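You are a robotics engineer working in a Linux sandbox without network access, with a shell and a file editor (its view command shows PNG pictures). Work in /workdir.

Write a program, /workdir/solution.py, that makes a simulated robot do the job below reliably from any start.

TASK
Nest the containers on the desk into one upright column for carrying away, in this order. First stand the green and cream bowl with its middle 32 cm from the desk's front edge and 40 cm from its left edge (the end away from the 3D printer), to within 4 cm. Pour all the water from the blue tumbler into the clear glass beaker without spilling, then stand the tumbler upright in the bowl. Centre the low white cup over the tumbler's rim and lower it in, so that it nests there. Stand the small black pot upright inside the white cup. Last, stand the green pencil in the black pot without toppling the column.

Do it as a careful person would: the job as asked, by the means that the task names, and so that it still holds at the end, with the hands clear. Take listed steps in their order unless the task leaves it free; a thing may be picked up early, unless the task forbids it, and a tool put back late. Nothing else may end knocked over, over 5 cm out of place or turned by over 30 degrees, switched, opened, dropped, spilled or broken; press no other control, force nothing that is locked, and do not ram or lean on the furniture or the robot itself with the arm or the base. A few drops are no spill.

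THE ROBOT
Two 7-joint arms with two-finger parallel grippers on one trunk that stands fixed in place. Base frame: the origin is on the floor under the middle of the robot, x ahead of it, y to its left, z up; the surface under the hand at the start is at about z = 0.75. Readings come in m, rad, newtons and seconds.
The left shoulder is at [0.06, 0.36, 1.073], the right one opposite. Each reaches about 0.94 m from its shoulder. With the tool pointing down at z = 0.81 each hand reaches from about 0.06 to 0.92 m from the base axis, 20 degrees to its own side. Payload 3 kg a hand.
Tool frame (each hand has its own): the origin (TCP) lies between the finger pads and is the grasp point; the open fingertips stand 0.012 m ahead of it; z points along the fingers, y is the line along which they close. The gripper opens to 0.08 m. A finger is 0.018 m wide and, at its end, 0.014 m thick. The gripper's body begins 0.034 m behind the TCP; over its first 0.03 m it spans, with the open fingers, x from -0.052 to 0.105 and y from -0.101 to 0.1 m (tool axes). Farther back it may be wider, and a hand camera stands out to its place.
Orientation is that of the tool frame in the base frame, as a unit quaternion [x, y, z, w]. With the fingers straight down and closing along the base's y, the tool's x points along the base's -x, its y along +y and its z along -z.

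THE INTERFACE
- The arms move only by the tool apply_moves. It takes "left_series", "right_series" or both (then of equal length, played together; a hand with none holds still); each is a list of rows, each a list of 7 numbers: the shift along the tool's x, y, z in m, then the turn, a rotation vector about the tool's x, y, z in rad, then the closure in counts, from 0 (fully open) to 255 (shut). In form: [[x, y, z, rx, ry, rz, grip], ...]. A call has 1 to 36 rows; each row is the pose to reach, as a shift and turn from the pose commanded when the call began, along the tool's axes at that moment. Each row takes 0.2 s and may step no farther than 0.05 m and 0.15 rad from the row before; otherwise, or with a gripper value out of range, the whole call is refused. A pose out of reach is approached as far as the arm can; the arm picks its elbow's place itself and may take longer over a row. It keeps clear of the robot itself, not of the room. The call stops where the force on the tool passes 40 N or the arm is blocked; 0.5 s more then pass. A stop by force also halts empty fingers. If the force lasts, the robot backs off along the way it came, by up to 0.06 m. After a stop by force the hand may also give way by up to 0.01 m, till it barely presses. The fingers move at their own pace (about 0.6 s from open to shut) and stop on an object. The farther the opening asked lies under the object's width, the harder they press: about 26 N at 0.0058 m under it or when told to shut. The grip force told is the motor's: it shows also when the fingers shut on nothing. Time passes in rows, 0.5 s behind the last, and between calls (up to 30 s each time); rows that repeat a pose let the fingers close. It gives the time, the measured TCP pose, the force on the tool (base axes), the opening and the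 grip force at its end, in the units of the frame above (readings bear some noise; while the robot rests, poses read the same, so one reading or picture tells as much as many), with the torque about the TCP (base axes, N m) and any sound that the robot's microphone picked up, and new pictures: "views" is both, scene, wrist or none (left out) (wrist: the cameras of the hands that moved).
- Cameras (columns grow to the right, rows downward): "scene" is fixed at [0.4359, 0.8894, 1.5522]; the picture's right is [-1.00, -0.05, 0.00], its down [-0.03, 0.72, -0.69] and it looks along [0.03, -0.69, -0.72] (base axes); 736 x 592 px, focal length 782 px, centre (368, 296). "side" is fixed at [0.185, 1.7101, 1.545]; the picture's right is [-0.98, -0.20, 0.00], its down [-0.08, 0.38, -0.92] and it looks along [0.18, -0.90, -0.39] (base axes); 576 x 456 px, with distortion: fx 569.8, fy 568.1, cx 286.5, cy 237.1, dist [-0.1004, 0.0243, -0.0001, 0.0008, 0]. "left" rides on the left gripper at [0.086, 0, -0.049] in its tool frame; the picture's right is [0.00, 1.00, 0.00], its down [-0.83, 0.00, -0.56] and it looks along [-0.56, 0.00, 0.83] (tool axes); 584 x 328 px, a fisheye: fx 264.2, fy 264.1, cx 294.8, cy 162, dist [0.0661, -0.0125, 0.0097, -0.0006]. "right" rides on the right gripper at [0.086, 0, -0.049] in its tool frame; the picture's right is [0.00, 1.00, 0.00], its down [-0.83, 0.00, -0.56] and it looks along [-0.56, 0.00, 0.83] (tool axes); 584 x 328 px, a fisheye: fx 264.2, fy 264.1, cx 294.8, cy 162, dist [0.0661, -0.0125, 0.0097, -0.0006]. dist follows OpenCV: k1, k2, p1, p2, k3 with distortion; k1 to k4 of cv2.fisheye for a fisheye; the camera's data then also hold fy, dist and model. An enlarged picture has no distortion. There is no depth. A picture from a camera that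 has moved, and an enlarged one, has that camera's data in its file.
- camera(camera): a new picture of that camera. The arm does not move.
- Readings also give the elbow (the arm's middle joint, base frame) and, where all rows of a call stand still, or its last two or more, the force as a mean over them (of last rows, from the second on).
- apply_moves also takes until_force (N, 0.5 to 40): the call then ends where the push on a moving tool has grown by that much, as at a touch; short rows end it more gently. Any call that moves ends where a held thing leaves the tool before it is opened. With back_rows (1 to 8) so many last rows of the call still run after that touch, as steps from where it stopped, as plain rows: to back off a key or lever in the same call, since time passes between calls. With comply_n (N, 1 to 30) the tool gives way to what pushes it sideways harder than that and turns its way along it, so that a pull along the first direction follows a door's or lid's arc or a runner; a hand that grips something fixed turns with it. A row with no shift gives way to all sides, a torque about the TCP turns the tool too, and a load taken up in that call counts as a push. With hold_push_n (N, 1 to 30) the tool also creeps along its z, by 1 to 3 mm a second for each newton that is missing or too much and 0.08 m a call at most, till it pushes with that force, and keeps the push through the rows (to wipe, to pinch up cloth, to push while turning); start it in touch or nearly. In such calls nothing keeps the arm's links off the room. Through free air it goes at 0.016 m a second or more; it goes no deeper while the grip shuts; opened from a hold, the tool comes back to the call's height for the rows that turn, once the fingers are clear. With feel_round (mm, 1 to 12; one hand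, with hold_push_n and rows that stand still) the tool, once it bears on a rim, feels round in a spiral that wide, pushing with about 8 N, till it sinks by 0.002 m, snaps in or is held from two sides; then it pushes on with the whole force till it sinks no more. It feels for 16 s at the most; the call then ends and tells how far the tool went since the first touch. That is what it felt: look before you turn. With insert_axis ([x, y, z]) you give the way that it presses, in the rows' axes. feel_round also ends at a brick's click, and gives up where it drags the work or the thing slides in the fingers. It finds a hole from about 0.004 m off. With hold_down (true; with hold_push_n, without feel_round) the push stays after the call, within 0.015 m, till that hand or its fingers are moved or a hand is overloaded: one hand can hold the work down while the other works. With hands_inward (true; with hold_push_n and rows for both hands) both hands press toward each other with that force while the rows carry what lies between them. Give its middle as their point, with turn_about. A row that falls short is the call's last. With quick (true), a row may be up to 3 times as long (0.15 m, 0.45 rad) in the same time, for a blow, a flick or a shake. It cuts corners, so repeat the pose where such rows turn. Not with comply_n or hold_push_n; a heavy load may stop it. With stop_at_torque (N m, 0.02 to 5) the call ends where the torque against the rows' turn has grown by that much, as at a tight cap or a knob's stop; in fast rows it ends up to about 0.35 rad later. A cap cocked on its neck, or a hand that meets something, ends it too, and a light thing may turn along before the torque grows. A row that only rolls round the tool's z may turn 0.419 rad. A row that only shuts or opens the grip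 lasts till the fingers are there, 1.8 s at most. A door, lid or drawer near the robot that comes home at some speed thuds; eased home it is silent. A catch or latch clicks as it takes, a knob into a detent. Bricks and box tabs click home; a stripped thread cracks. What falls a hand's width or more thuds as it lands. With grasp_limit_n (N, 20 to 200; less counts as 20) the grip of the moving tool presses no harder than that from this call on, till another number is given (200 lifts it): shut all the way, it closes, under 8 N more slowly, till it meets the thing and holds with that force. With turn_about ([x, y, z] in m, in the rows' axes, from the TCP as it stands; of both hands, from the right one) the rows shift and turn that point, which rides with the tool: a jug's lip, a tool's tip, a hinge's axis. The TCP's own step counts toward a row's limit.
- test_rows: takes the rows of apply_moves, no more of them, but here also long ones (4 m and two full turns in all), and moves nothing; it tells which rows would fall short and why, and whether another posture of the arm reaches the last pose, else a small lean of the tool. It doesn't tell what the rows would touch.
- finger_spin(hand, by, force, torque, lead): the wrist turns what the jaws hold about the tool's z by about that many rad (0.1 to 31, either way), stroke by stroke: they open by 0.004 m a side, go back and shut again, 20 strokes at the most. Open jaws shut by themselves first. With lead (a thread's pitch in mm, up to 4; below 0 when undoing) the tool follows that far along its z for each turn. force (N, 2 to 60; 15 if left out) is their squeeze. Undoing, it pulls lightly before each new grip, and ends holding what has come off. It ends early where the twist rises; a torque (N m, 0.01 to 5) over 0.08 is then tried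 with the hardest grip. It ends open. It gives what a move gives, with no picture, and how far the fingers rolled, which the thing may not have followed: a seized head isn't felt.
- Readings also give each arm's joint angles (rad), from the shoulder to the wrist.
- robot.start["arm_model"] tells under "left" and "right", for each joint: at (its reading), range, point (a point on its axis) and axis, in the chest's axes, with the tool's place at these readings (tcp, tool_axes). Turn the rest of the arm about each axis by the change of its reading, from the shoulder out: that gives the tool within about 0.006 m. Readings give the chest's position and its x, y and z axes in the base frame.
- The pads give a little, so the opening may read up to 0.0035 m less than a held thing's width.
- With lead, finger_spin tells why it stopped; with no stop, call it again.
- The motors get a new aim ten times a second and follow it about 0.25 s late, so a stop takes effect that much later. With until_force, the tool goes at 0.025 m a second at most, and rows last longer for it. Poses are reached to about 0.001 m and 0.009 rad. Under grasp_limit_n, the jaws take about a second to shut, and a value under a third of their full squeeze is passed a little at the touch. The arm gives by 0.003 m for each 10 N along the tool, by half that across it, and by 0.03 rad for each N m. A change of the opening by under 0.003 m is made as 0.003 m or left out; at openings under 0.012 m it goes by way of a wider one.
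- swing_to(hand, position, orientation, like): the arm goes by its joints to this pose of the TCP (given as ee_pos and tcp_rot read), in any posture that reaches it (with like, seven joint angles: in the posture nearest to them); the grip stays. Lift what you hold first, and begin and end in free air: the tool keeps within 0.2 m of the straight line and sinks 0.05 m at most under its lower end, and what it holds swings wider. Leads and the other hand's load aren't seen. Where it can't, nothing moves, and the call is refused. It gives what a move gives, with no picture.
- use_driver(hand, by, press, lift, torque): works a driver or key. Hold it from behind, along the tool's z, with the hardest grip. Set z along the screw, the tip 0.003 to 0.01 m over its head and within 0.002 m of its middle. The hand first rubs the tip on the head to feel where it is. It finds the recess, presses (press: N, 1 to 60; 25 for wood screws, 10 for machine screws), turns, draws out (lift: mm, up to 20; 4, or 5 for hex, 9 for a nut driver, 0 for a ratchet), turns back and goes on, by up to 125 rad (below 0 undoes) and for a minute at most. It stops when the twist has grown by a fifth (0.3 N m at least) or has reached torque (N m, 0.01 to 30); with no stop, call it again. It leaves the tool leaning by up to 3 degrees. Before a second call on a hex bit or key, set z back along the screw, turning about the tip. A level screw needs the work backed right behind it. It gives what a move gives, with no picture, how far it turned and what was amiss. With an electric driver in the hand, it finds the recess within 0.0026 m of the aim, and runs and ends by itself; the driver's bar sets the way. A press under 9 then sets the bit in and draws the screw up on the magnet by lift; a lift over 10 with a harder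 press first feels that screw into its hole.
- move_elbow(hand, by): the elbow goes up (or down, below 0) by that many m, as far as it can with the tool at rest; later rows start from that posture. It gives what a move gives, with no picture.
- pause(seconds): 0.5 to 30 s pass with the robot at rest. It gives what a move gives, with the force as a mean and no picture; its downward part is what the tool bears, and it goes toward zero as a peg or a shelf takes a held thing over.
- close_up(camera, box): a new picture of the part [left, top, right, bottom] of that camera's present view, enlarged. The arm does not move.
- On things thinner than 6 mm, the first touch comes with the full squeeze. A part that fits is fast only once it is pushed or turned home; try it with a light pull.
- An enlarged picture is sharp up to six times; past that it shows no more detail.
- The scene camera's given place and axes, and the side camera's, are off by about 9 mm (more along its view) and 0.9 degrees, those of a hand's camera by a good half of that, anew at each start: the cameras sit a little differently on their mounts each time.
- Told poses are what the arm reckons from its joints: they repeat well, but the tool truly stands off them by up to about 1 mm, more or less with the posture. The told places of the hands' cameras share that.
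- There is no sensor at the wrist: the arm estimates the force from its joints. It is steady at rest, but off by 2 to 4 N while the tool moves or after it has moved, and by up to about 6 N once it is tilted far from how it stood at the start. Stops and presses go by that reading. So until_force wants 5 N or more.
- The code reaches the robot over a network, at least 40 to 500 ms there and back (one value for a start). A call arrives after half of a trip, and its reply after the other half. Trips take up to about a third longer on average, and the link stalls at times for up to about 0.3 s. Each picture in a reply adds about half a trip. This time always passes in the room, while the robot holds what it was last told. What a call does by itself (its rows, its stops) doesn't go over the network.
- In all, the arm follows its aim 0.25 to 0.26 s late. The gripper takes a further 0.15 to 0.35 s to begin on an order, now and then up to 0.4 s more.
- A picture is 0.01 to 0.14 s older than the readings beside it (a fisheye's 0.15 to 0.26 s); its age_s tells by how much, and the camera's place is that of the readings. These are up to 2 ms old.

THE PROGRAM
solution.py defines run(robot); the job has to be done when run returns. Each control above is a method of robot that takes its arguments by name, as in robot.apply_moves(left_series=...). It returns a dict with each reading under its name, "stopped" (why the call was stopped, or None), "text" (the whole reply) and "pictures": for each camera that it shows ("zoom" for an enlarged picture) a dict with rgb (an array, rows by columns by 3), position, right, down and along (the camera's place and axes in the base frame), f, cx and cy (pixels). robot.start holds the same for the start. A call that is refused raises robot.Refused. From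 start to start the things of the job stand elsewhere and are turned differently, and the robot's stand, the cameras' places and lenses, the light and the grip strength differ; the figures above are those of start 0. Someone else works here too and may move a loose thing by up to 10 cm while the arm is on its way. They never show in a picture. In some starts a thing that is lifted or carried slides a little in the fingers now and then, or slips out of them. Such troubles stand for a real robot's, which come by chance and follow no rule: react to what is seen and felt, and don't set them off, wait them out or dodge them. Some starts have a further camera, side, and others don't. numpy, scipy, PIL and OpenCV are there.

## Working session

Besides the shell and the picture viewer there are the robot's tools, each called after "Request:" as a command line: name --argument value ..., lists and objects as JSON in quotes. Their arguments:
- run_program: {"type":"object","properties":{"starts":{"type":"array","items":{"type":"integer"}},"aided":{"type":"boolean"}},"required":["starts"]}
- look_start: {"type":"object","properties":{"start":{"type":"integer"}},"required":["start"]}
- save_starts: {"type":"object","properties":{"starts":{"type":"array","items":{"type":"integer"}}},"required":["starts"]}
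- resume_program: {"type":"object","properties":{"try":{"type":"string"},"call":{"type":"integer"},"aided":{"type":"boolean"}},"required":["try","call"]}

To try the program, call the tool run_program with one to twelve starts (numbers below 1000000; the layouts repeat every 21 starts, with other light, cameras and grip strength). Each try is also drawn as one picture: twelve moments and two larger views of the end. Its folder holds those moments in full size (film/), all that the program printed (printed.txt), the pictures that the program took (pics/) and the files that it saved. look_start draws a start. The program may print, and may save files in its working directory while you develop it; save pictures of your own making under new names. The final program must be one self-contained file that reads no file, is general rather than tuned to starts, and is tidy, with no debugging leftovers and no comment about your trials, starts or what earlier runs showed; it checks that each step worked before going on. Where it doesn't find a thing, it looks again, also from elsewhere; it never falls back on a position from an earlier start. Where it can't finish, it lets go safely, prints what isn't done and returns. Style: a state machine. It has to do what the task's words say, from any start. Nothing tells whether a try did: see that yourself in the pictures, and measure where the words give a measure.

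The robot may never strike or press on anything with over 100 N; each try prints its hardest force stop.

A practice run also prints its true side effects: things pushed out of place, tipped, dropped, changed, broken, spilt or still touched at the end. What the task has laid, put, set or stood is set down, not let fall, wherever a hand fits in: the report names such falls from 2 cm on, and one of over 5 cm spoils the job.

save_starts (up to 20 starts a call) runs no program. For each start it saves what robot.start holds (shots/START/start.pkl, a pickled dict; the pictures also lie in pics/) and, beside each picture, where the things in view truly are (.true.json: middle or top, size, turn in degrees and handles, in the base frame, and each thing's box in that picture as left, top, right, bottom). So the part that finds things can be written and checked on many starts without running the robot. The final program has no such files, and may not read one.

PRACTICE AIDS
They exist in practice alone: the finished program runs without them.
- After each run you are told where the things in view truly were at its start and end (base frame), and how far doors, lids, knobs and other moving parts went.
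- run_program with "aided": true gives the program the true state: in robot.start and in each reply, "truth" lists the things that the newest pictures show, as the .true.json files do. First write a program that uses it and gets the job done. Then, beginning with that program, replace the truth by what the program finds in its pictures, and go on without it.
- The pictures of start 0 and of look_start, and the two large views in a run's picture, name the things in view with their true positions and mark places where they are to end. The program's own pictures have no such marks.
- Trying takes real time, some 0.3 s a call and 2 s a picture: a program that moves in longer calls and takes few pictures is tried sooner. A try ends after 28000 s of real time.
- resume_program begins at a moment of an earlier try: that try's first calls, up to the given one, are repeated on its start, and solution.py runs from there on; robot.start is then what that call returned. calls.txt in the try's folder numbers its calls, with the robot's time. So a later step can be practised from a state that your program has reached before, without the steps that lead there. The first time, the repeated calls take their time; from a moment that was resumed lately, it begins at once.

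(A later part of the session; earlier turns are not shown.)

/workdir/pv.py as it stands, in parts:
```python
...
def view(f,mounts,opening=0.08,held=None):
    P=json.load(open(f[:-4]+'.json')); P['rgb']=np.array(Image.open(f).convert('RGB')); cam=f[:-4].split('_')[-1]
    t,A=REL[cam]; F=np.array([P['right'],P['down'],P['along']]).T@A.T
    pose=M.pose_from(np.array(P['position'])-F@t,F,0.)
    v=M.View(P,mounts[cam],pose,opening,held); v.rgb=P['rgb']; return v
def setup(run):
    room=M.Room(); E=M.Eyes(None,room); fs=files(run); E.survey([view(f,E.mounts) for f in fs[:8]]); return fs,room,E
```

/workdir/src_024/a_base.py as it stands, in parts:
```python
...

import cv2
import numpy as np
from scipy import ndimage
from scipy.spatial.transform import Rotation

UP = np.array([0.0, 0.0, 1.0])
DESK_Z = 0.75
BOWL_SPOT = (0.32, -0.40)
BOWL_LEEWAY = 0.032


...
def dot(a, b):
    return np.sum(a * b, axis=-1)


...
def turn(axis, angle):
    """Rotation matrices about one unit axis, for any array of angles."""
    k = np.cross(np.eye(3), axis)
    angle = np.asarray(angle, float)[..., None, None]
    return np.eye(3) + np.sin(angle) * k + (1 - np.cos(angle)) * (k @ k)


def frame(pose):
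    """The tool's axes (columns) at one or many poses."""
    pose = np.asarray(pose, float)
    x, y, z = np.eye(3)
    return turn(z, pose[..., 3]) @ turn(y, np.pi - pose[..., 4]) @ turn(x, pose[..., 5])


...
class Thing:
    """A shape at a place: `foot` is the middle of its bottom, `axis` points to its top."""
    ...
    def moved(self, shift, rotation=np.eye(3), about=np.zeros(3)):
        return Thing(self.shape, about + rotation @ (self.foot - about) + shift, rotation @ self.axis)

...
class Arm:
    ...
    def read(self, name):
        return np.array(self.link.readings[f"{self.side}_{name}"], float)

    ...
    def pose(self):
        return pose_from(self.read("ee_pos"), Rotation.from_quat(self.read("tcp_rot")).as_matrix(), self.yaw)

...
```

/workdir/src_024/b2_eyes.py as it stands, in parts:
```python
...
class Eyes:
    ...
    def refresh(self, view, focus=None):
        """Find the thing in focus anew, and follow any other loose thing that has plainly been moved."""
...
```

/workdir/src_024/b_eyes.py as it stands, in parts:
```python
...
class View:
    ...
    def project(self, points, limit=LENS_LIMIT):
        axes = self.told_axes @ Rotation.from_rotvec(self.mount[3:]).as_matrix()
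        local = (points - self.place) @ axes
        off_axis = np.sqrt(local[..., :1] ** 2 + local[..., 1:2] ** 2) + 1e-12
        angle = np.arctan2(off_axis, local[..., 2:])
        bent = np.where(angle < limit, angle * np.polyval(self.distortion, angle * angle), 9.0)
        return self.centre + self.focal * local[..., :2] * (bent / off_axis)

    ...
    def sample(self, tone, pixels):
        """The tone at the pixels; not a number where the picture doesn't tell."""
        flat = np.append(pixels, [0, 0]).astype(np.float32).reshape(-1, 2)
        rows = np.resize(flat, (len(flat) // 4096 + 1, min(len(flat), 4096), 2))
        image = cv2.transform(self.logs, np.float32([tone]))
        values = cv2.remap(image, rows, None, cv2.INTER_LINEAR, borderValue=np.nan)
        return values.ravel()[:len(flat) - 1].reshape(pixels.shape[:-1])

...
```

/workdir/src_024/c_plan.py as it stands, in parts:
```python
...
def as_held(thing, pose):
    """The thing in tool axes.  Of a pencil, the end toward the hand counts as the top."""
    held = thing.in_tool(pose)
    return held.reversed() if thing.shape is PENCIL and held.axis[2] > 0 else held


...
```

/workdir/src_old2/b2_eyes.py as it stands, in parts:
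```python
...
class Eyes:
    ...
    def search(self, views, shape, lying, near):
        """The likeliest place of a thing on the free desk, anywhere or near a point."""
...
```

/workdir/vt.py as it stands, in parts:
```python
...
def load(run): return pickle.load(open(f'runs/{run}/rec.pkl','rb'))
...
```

View /workdir/o.png

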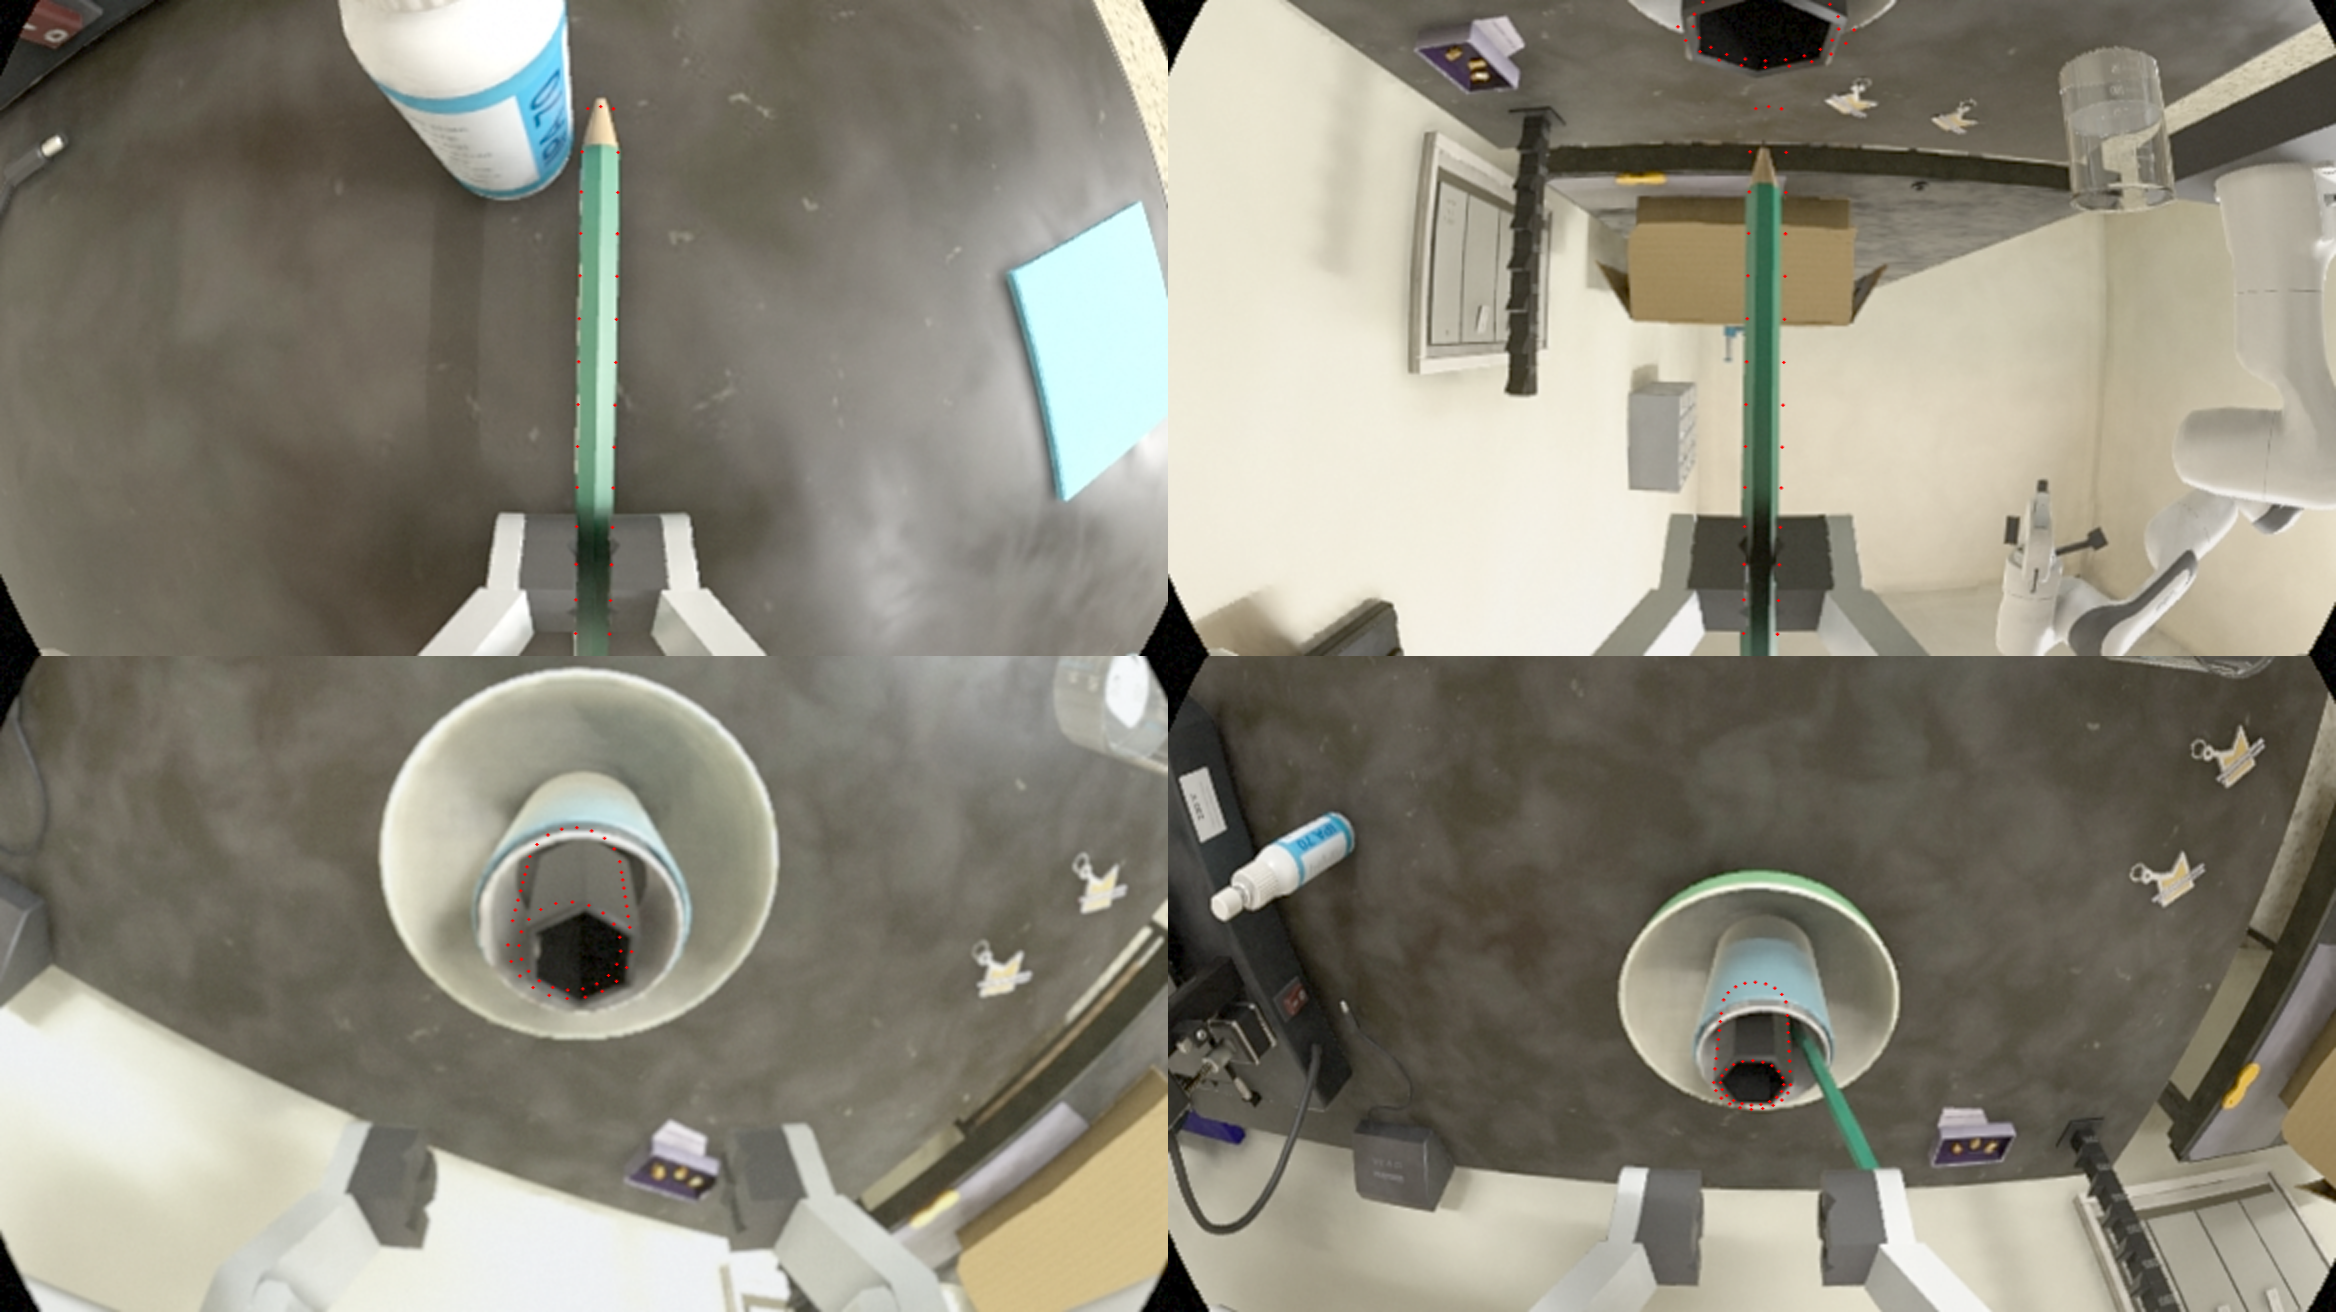

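```bash
cd /workdir; cat > t41.py <<'E'
import re,glob,numpy as np,collections
C=collections.Counter(); P=[]
for f in sorted(glob.glob('runs/0[12][0-9]_*/log.txt')):
    if int(f[5:8])<19: continue
    s=open(f).read()
    if 'STAND_PENCIL' not in s: continue
    s=s[s.rindex('STAND_PENCIL'):]
    m=re.search(r'pot (\[\S+\]) pen -.*\n.* put<stack (.) n=3 p=\[(.*?)\].*ypr=(\[.*?\]).*heldErr=(\[.*?\]) tilt=(\S+)',s)
    if not m: continue
    ypr=eval(m[4]); C[round(ypr[1]/5)*5]+=1; P.append(eval(m[1]))
    print(f[5:-8],int(f[5:-8].split('start')[1])%21,m[2],m[4],'z',m[3].split()[-1],'poterr',m[1],m[5],m[6])
print(C); P=np.array(P); print(np.percentile(np.hypot(P[:,0],P[:,1]),[50,90,100]))
E
python3 t41.py
```

```text
019_start17 17 l [-120.0, -75.0, 1.0] z 0.958 poterr [2,2,0] [-1.0, -1.0, -0.0] 90
019_start18 18 r [75.0, 55.0, 0.0] z 0.972 poterr [-2,-1,0] [1.0, -1.0, 1.0] 90
019_start19 19 r [74.0, 55.0, -0.0] z 0.972 poterr [0,-1,0] [1.0, 1.0, 0.0] 90
019_start26 5 l [-120.0, -75.0, 0.0] z 0.956 poterr [-1,0,0] [-2.0, 1.0, 1.0] 90
019_start27 6 r [75.0, 55.0, -0.0] z 0.972 poterr [-2,0,0] [0.0, -0.0, 1.0] 90
019_start35 14 r [75.0, 55.0, -0.0] z 0.971 poterr [0,0,-7] [1.0, 0.0, 1.0] 90
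021_start200 11 l [-119.0, -75.0, 1.0] z 0.957 poterr [0,0,0] [-4.0, -0.0, -0.0] 90
021_start201 12 l [-120.0, -75.0, 1.0] z 0.957 poterr [0,1,-7] [-1.0, -0.0, -0.0] 90
021_start202 13 l [-120.0, -75.0, 0.0] z 0.956 poterr [0,1,0] [-2.0, 0.0, 2.0] 90
021_start203 14 r [75.0, 55.0, -0.0] z 0.972 poterr [-3,2,0] [1.0, -0.0, 0.0] 90
021_start204 15 l [-104.0, -75.0, -2.0] z 0.956 poterr [-1,0,0] [-1.0, -0.0, -0.0] 90
021_start205 16 r [90.0, 55.0, -0.0] z 0.973 poterr [0,0,0] [0.0, 0.0, 1.0] 91
021_start206 17 l [-121.0, -75.0, 1.0] z 0.957 poterr [-6,-1,-6] [-1.0, 0.0, -0.0] 90
021_start207 18 r [75.0, 55.0, -1.0] z 0.972 poterr [0,2,-6] [1.0, -0.0, 0.0] 90
021_start208 19 r [75.0, 55.0, 1.0] z 0.972 poterr [-1,0,-7] [0.0, 1.0, 1.0] 90
021_start209 20 l [-120.0, -75.0, 1.0] z 0.972 poterr [-1,2,-6] [-2.0, -0.0, 1.0] 91
021_start210 0 l [-105.0, 65.0, 1.0] z 0.959 poterr [2,-1,0] [1.0, -1.0, 0.0] 90
021_start211 1 r [90.0, 56.0, -1.0] z 0.973 poterr [0,-1,0] [0.0, 0.0, 1.0] 90
022_start15 15 l [-106.0, -75.0, -1.0] z 0.957 poterr [1,1,0] [-2.0, 0.0, 0.0] 91
022_start220 10 l [-105.0, -75.0, -2.0] z 0.958 poterr [-1,1,0] [-1.0, 0.0, 0.0] 90
022_start221 11 l [-120.0, -75.0, -1.0] z 0.956 poterr [0,0,-8] [0.0, 0.0, -0.0] 90
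022_start222 12 l [-120.0, -75.0, -1.0] z 0.955 poterr [1,1,-7] [-1.0, 0.0, 0.0] 90
022_start33 12 l [-106.0, -75.0, -0.0] z 0.958 poterr [0,0,-7] [-2.0, -0.0, 0.0] 90
022_start49 7 r [91.0, 55.0, 0.0] z 0.971 poterr [-3,4,1] [3.0, 0.0, 1.0] 90
023_start1010 2 l [-119.0, -75.0, -2.0] z 0.956 poterr [0,-1,0] [-3.0, -1.0, 0.0] 90
023_start1011 3 l [-104.0, -75.0, -3.0] z 0.956 poterr [0,-1,-7] [-2.0, -1.0, 2.0] 90
023_start1012 4 r [89.0, 55.0, -1.0] z 0.973 poterr [-3,-1,-8] [1.0, -0.0, 1.0] 90
023_start1013 5 l [-120.0, -75.0, -2.0] z 0.957 poterr [-2,0,-7] [-2.0, 0.0, 0.0] 90
023_start1014 6 r [75.0, 55.0, -1.0] z 0.972 poterr [0,0,-8] [2.0, -0.0, 1.0] 90
023_start1015 7 r [90.0, 55.0, -1.0] z 0.969 poterr [-2,1,-7] [2.0, 0.0, 2.0] 90
023_start1016 8 l [-121.0, -75.0, 1.0] z 0.957 poterr [-1,2,0] [-2.0, 0.0, 1.0] 90
023_start1017 9 r [75.0, 55.0, 0.0] z 0.972 poterr [-1,-1,0] [2.0, -0.0, 1.0] 90
023_start1018 10 l [-121.0, -75.0, 1.0] z 0.956 poterr [-1,0,-7] [-2.0, 0.0, 1.0] 90
023_start1023 15 l [-105.0, -75.0, 1.0] z 0.956 poterr [-2,-1,0] [-2.0, -0.0, 1.0] 91
023_start1025 17 l [-121.0, -75.0, -1.0] z 0.956 poterr [-3,-2,0] [-1.0, 0.0, 0.0] 90
023_start1028 20 r [75.0, 55.0, 0.0] z 0.972 poterr [1,3,-8] [1.0, 0.0, -0.0] 91
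026_start3019 16 r [90.0, 55.0, 1.0] z 0.971 poterr [-2,-1,0] [1.0, 1.0, 3.0] 90
Counter({-75: 20, 55: 16, 65: 1})
[1.41421356 3.33958711 6.08276253]
```

```bash
cd /workdir; cat > t42.py <<'E'
import numpy as np,cv2,vt,sys
rows=[]
for run in sys.argv[1:]:
    rec=vt.load(run)
    rows.append(np.hstack([r['pic']['rgb'][:,130:460,::-1] for r in rec[-5:]]))
cv2.imwrite('o.png',np.vstack(rows))
E
python3 t42.py 023_start1010 023_start1011 021_start209 021_start210
```

```text
(no output)
```

View /workdir/o.png

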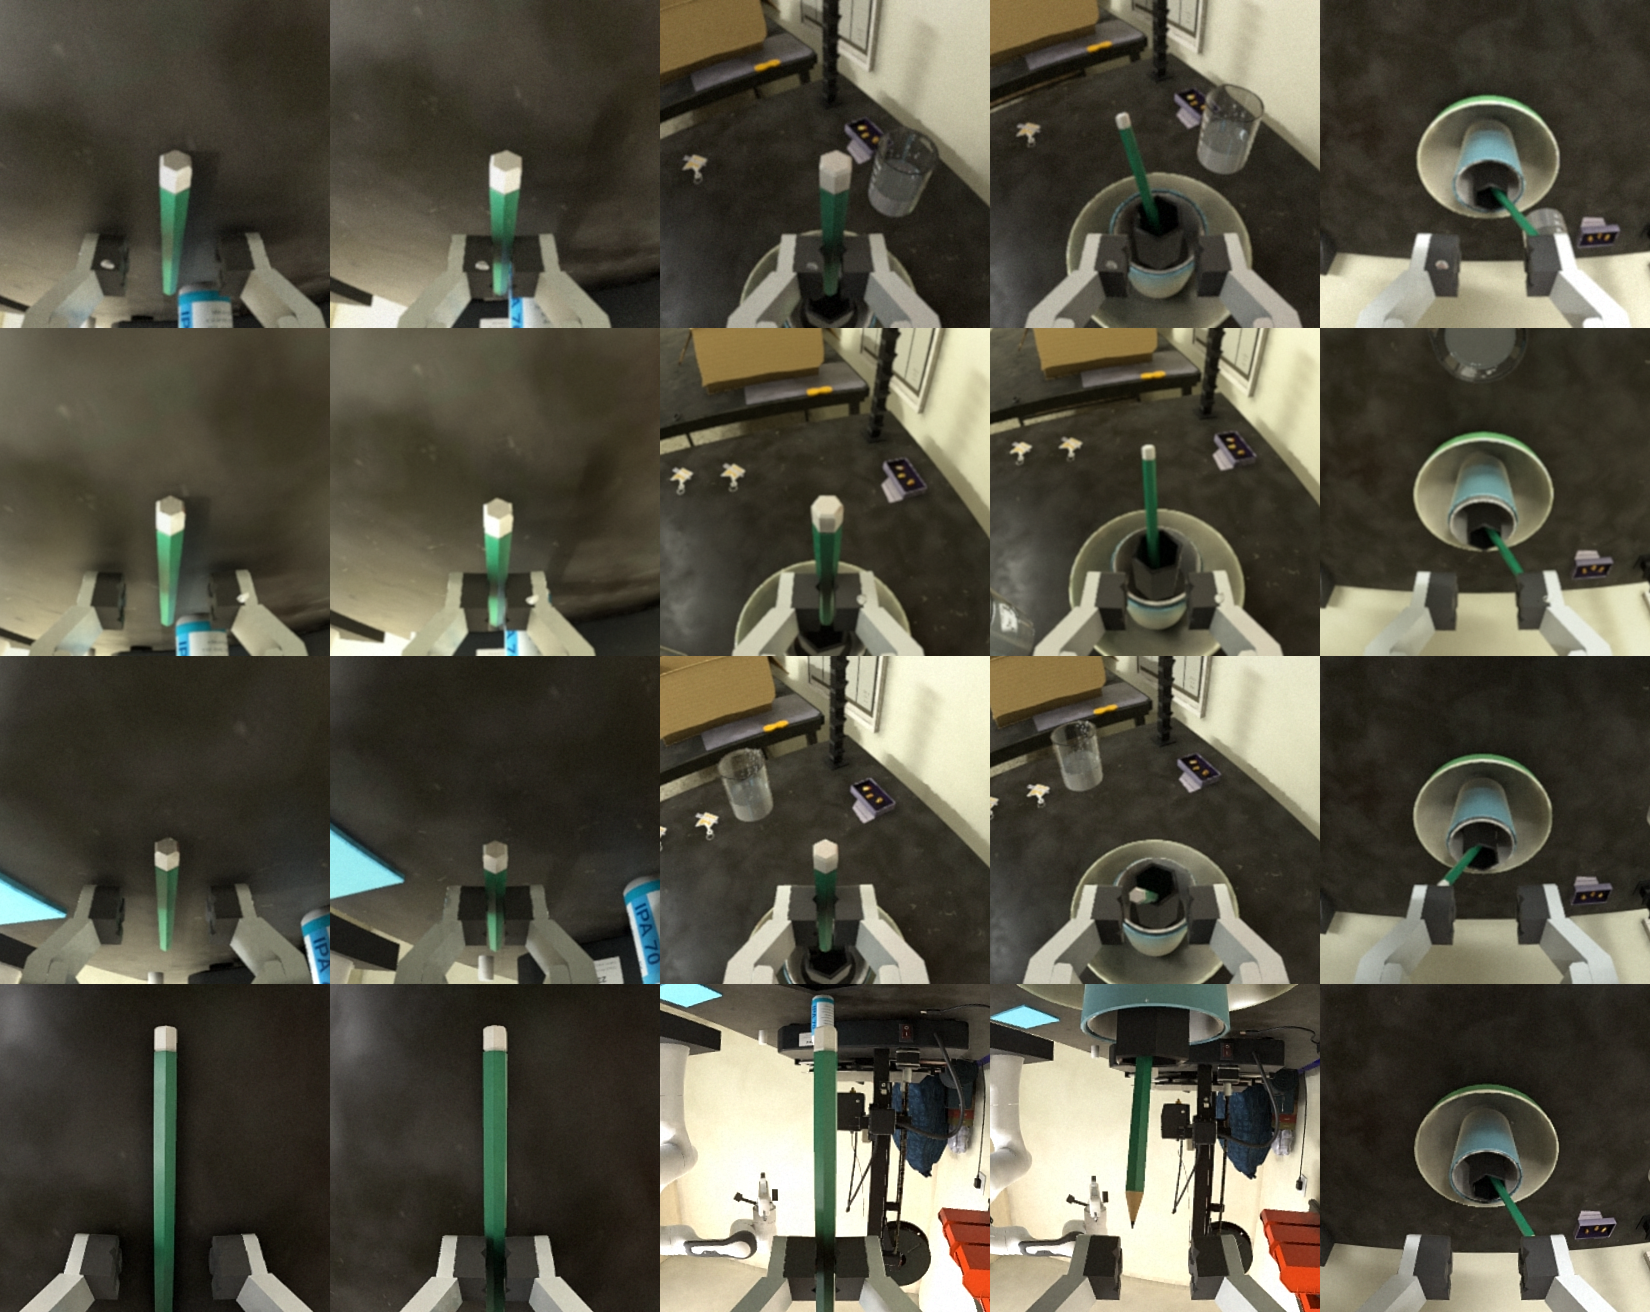

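```bash
cd /workdir; cat > cache_pen.py <<'E'
import glob,pickle,numpy as np,main as M,pv,vt
from multiprocessing import Pool
def one(run):
    try:
        if glob.glob(f'runs/{run}/rec.pkl'):
            rec,room,E=vt.setup(run)
            ks=[i for i,r in enumerate(rec) if r['held'].get(r['cam'],[''])[0]=='pencil']
            if len(ks)!=2: return None
            vs=[vt.view(rec[k],E.mounts) for k in (ks[0]-1,ks[0],ks[1])]
            held=vt.held(rec[ks[0]]); tr=[rec[k]['truth']['pencil'] for k in(ks[0]-1,ks[0],ks[1])]
        else:
            fs,room,E=pv.setup(run)
            pen=room.things[M.PENCIL]
            for k in(-7,-6,-5):
                v=pv.view(fs[k],E.mounts,0.0337); E.refresh(v,M.PENCIL)
            held=M.as_held(room.things[M.PENCIL],v.pose); held=held.moved(-held.middle*[0,1,0])
            vs=[v]+[pv.view(fs[k],E.mounts,0.0056,held) for k in(-4,-3)]; tr=None
        return run,(held.foot,held.axis),vs,tr
    except Exception as e: print(run,repr(e))
if __name__=='__main__':
    runs=[d.split('/')[1] for d in sorted(glob.glob('runs/0[12][0-9]_*')) if int(d[5:8])>=12 and d[5:8] not in('018','020')]
    with Pool(8) as p: R=[r for r in p.map(one,runs) if r]
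    for r in R:
        for v in r[2]: v.held=[]
    pickle.dump(R,open('pen.pkl','wb')); print(len(R),len(runs))
E
nproc; time OMP_NUM_THREADS=1 python3 cache_pen.py
```

```text
2
Still running in the background as job /tmp/bash_jobs.1000/029cf2d6a291 (pid 9435).
```

```bash
cd /workdir; cat /tmp/bash_jobs.1000/029cf2d6a291/stdout /tmp/bash_jobs.1000/029cf2d6a291/stderr; cat > t43.py <<'E'
import pickle,numpy as np,main as M
from scipy.spatial.transform import Rotation as Rot
R=pickle.load(open('pen.pkl','rb'))
SW=np.radians(np.arange(-12,45,0.5))
def swung(held,angle):
    grip=held.foot+M.dot(np.array([0,0,.004])-held.foot,held.axis)*held.axis
    return held.moved(0,M.turn([0,1,0],angle*np.sign(held.axis[0])),grip)
def prof(view,held):
    ps=[swung(held,a) for a in SW]
    pts=np.array([p.foot+0.009*p.axis for p in ps])
    pts=pts[:,None]+np.outer([-.002,0,.002],[0,1,0])
    base=view.pose[:3]+pts@M.frame(view.pose).T
    px=view.project(base)
    g=np.minimum(view.sample((-6,6,0),px),view.sample((0,6,-6),px)).max(1)
    return g,px[:,1]
if __name__=='__main__':
    import matplotlib; matplotlib.use('Agg'); import matplotlib.pyplot as plt
    f,ax=plt.subplots(10,10,figsize=(22,17))
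    for a,(run,h,vs,tr) in zip(ax.ravel(),R):
        held=M.Thing(M.PENCIL,*h)
        for v,c in zip((vs[0],vs[2]),'br'): a.plot(np.degrees(SW),prof(v,held)[0],c)
        a.set_title(f'{run} {np.degrees(vs[2].pose[4]):.0f}',fontsize=8); a.set_ylim(-1,4); a.tick_params(labelsize=6)
    plt.tight_layout(); plt.savefig('o.png',dpi=85)
E
python3 t43.py
```

```text
2
97 109
/workdir/main.py:668: RuntimeWarning: invalid value encountered in divide
  return np.stack([np.nansum(np.clip(1.3 * drop - 0.3, 0, 1), -1), np.isfinite(drop).sum(-1)]) / shows.sum(-1)

real	18m24.052s
user	30m37.356s
sys	3m33.885sTraceback (most recent call last):
  File "/workdir/t43.py", line 17, in <module>
    import matplotlib; matplotlib.use('Agg'); import matplotlib.pyplot as plt
    ^^^^^^^^^^^^^^^^^
ModuleNotFoundError: No module named 'matplotlib'
```

```bash
cd /workdir; python3 - <<'E'
s=open('t43.py').read()
s=s[:s.index("    import matplotlib")]+'''    import cv2
    W,H=190,130; o=np.full((10*H,10*W,3),255,np.uint8)
    for i,(run,h,vs,tr) in enumerate(R):
        held=M.Thing(M.PENCIL,*h); x0,y0=(i%10)*W,(i//10)*H
        X=x0+(np.degrees(SW)+12)*3.2; Y=lambda g:y0+H-25-np.clip(np.nan_to_num(g,nan=-1),-1,4.5)*20
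        cv2.line(o,(x0,y0+H-25),(x0+W-8,y0+H-25),(200,200,200)); cv2.line(o,(int(x0+38),y0+14),(int(x0+38),y0+H-4),(200,200,200))
        for v,c in zip((vs[0],vs[2]),((255,0,0),(0,0,255))): cv2.polylines(o,[np.column_stack([X,Y(prof(v,held)[0])]).astype(np.int32)],False,c,1,cv2.LINE_AA)
        cv2.putText(o,f"{run.replace('start','')} {np.degrees(vs[2].pose[4]):.0f}",(x0+2,y0+12),0,.42,(0,0,0),1,cv2.LINE_AA)
    cv2.imwrite('o.png',o)
'''
open('t43.py','w').write(s)
E
python3 t43.py
```

```text
(no output)
```

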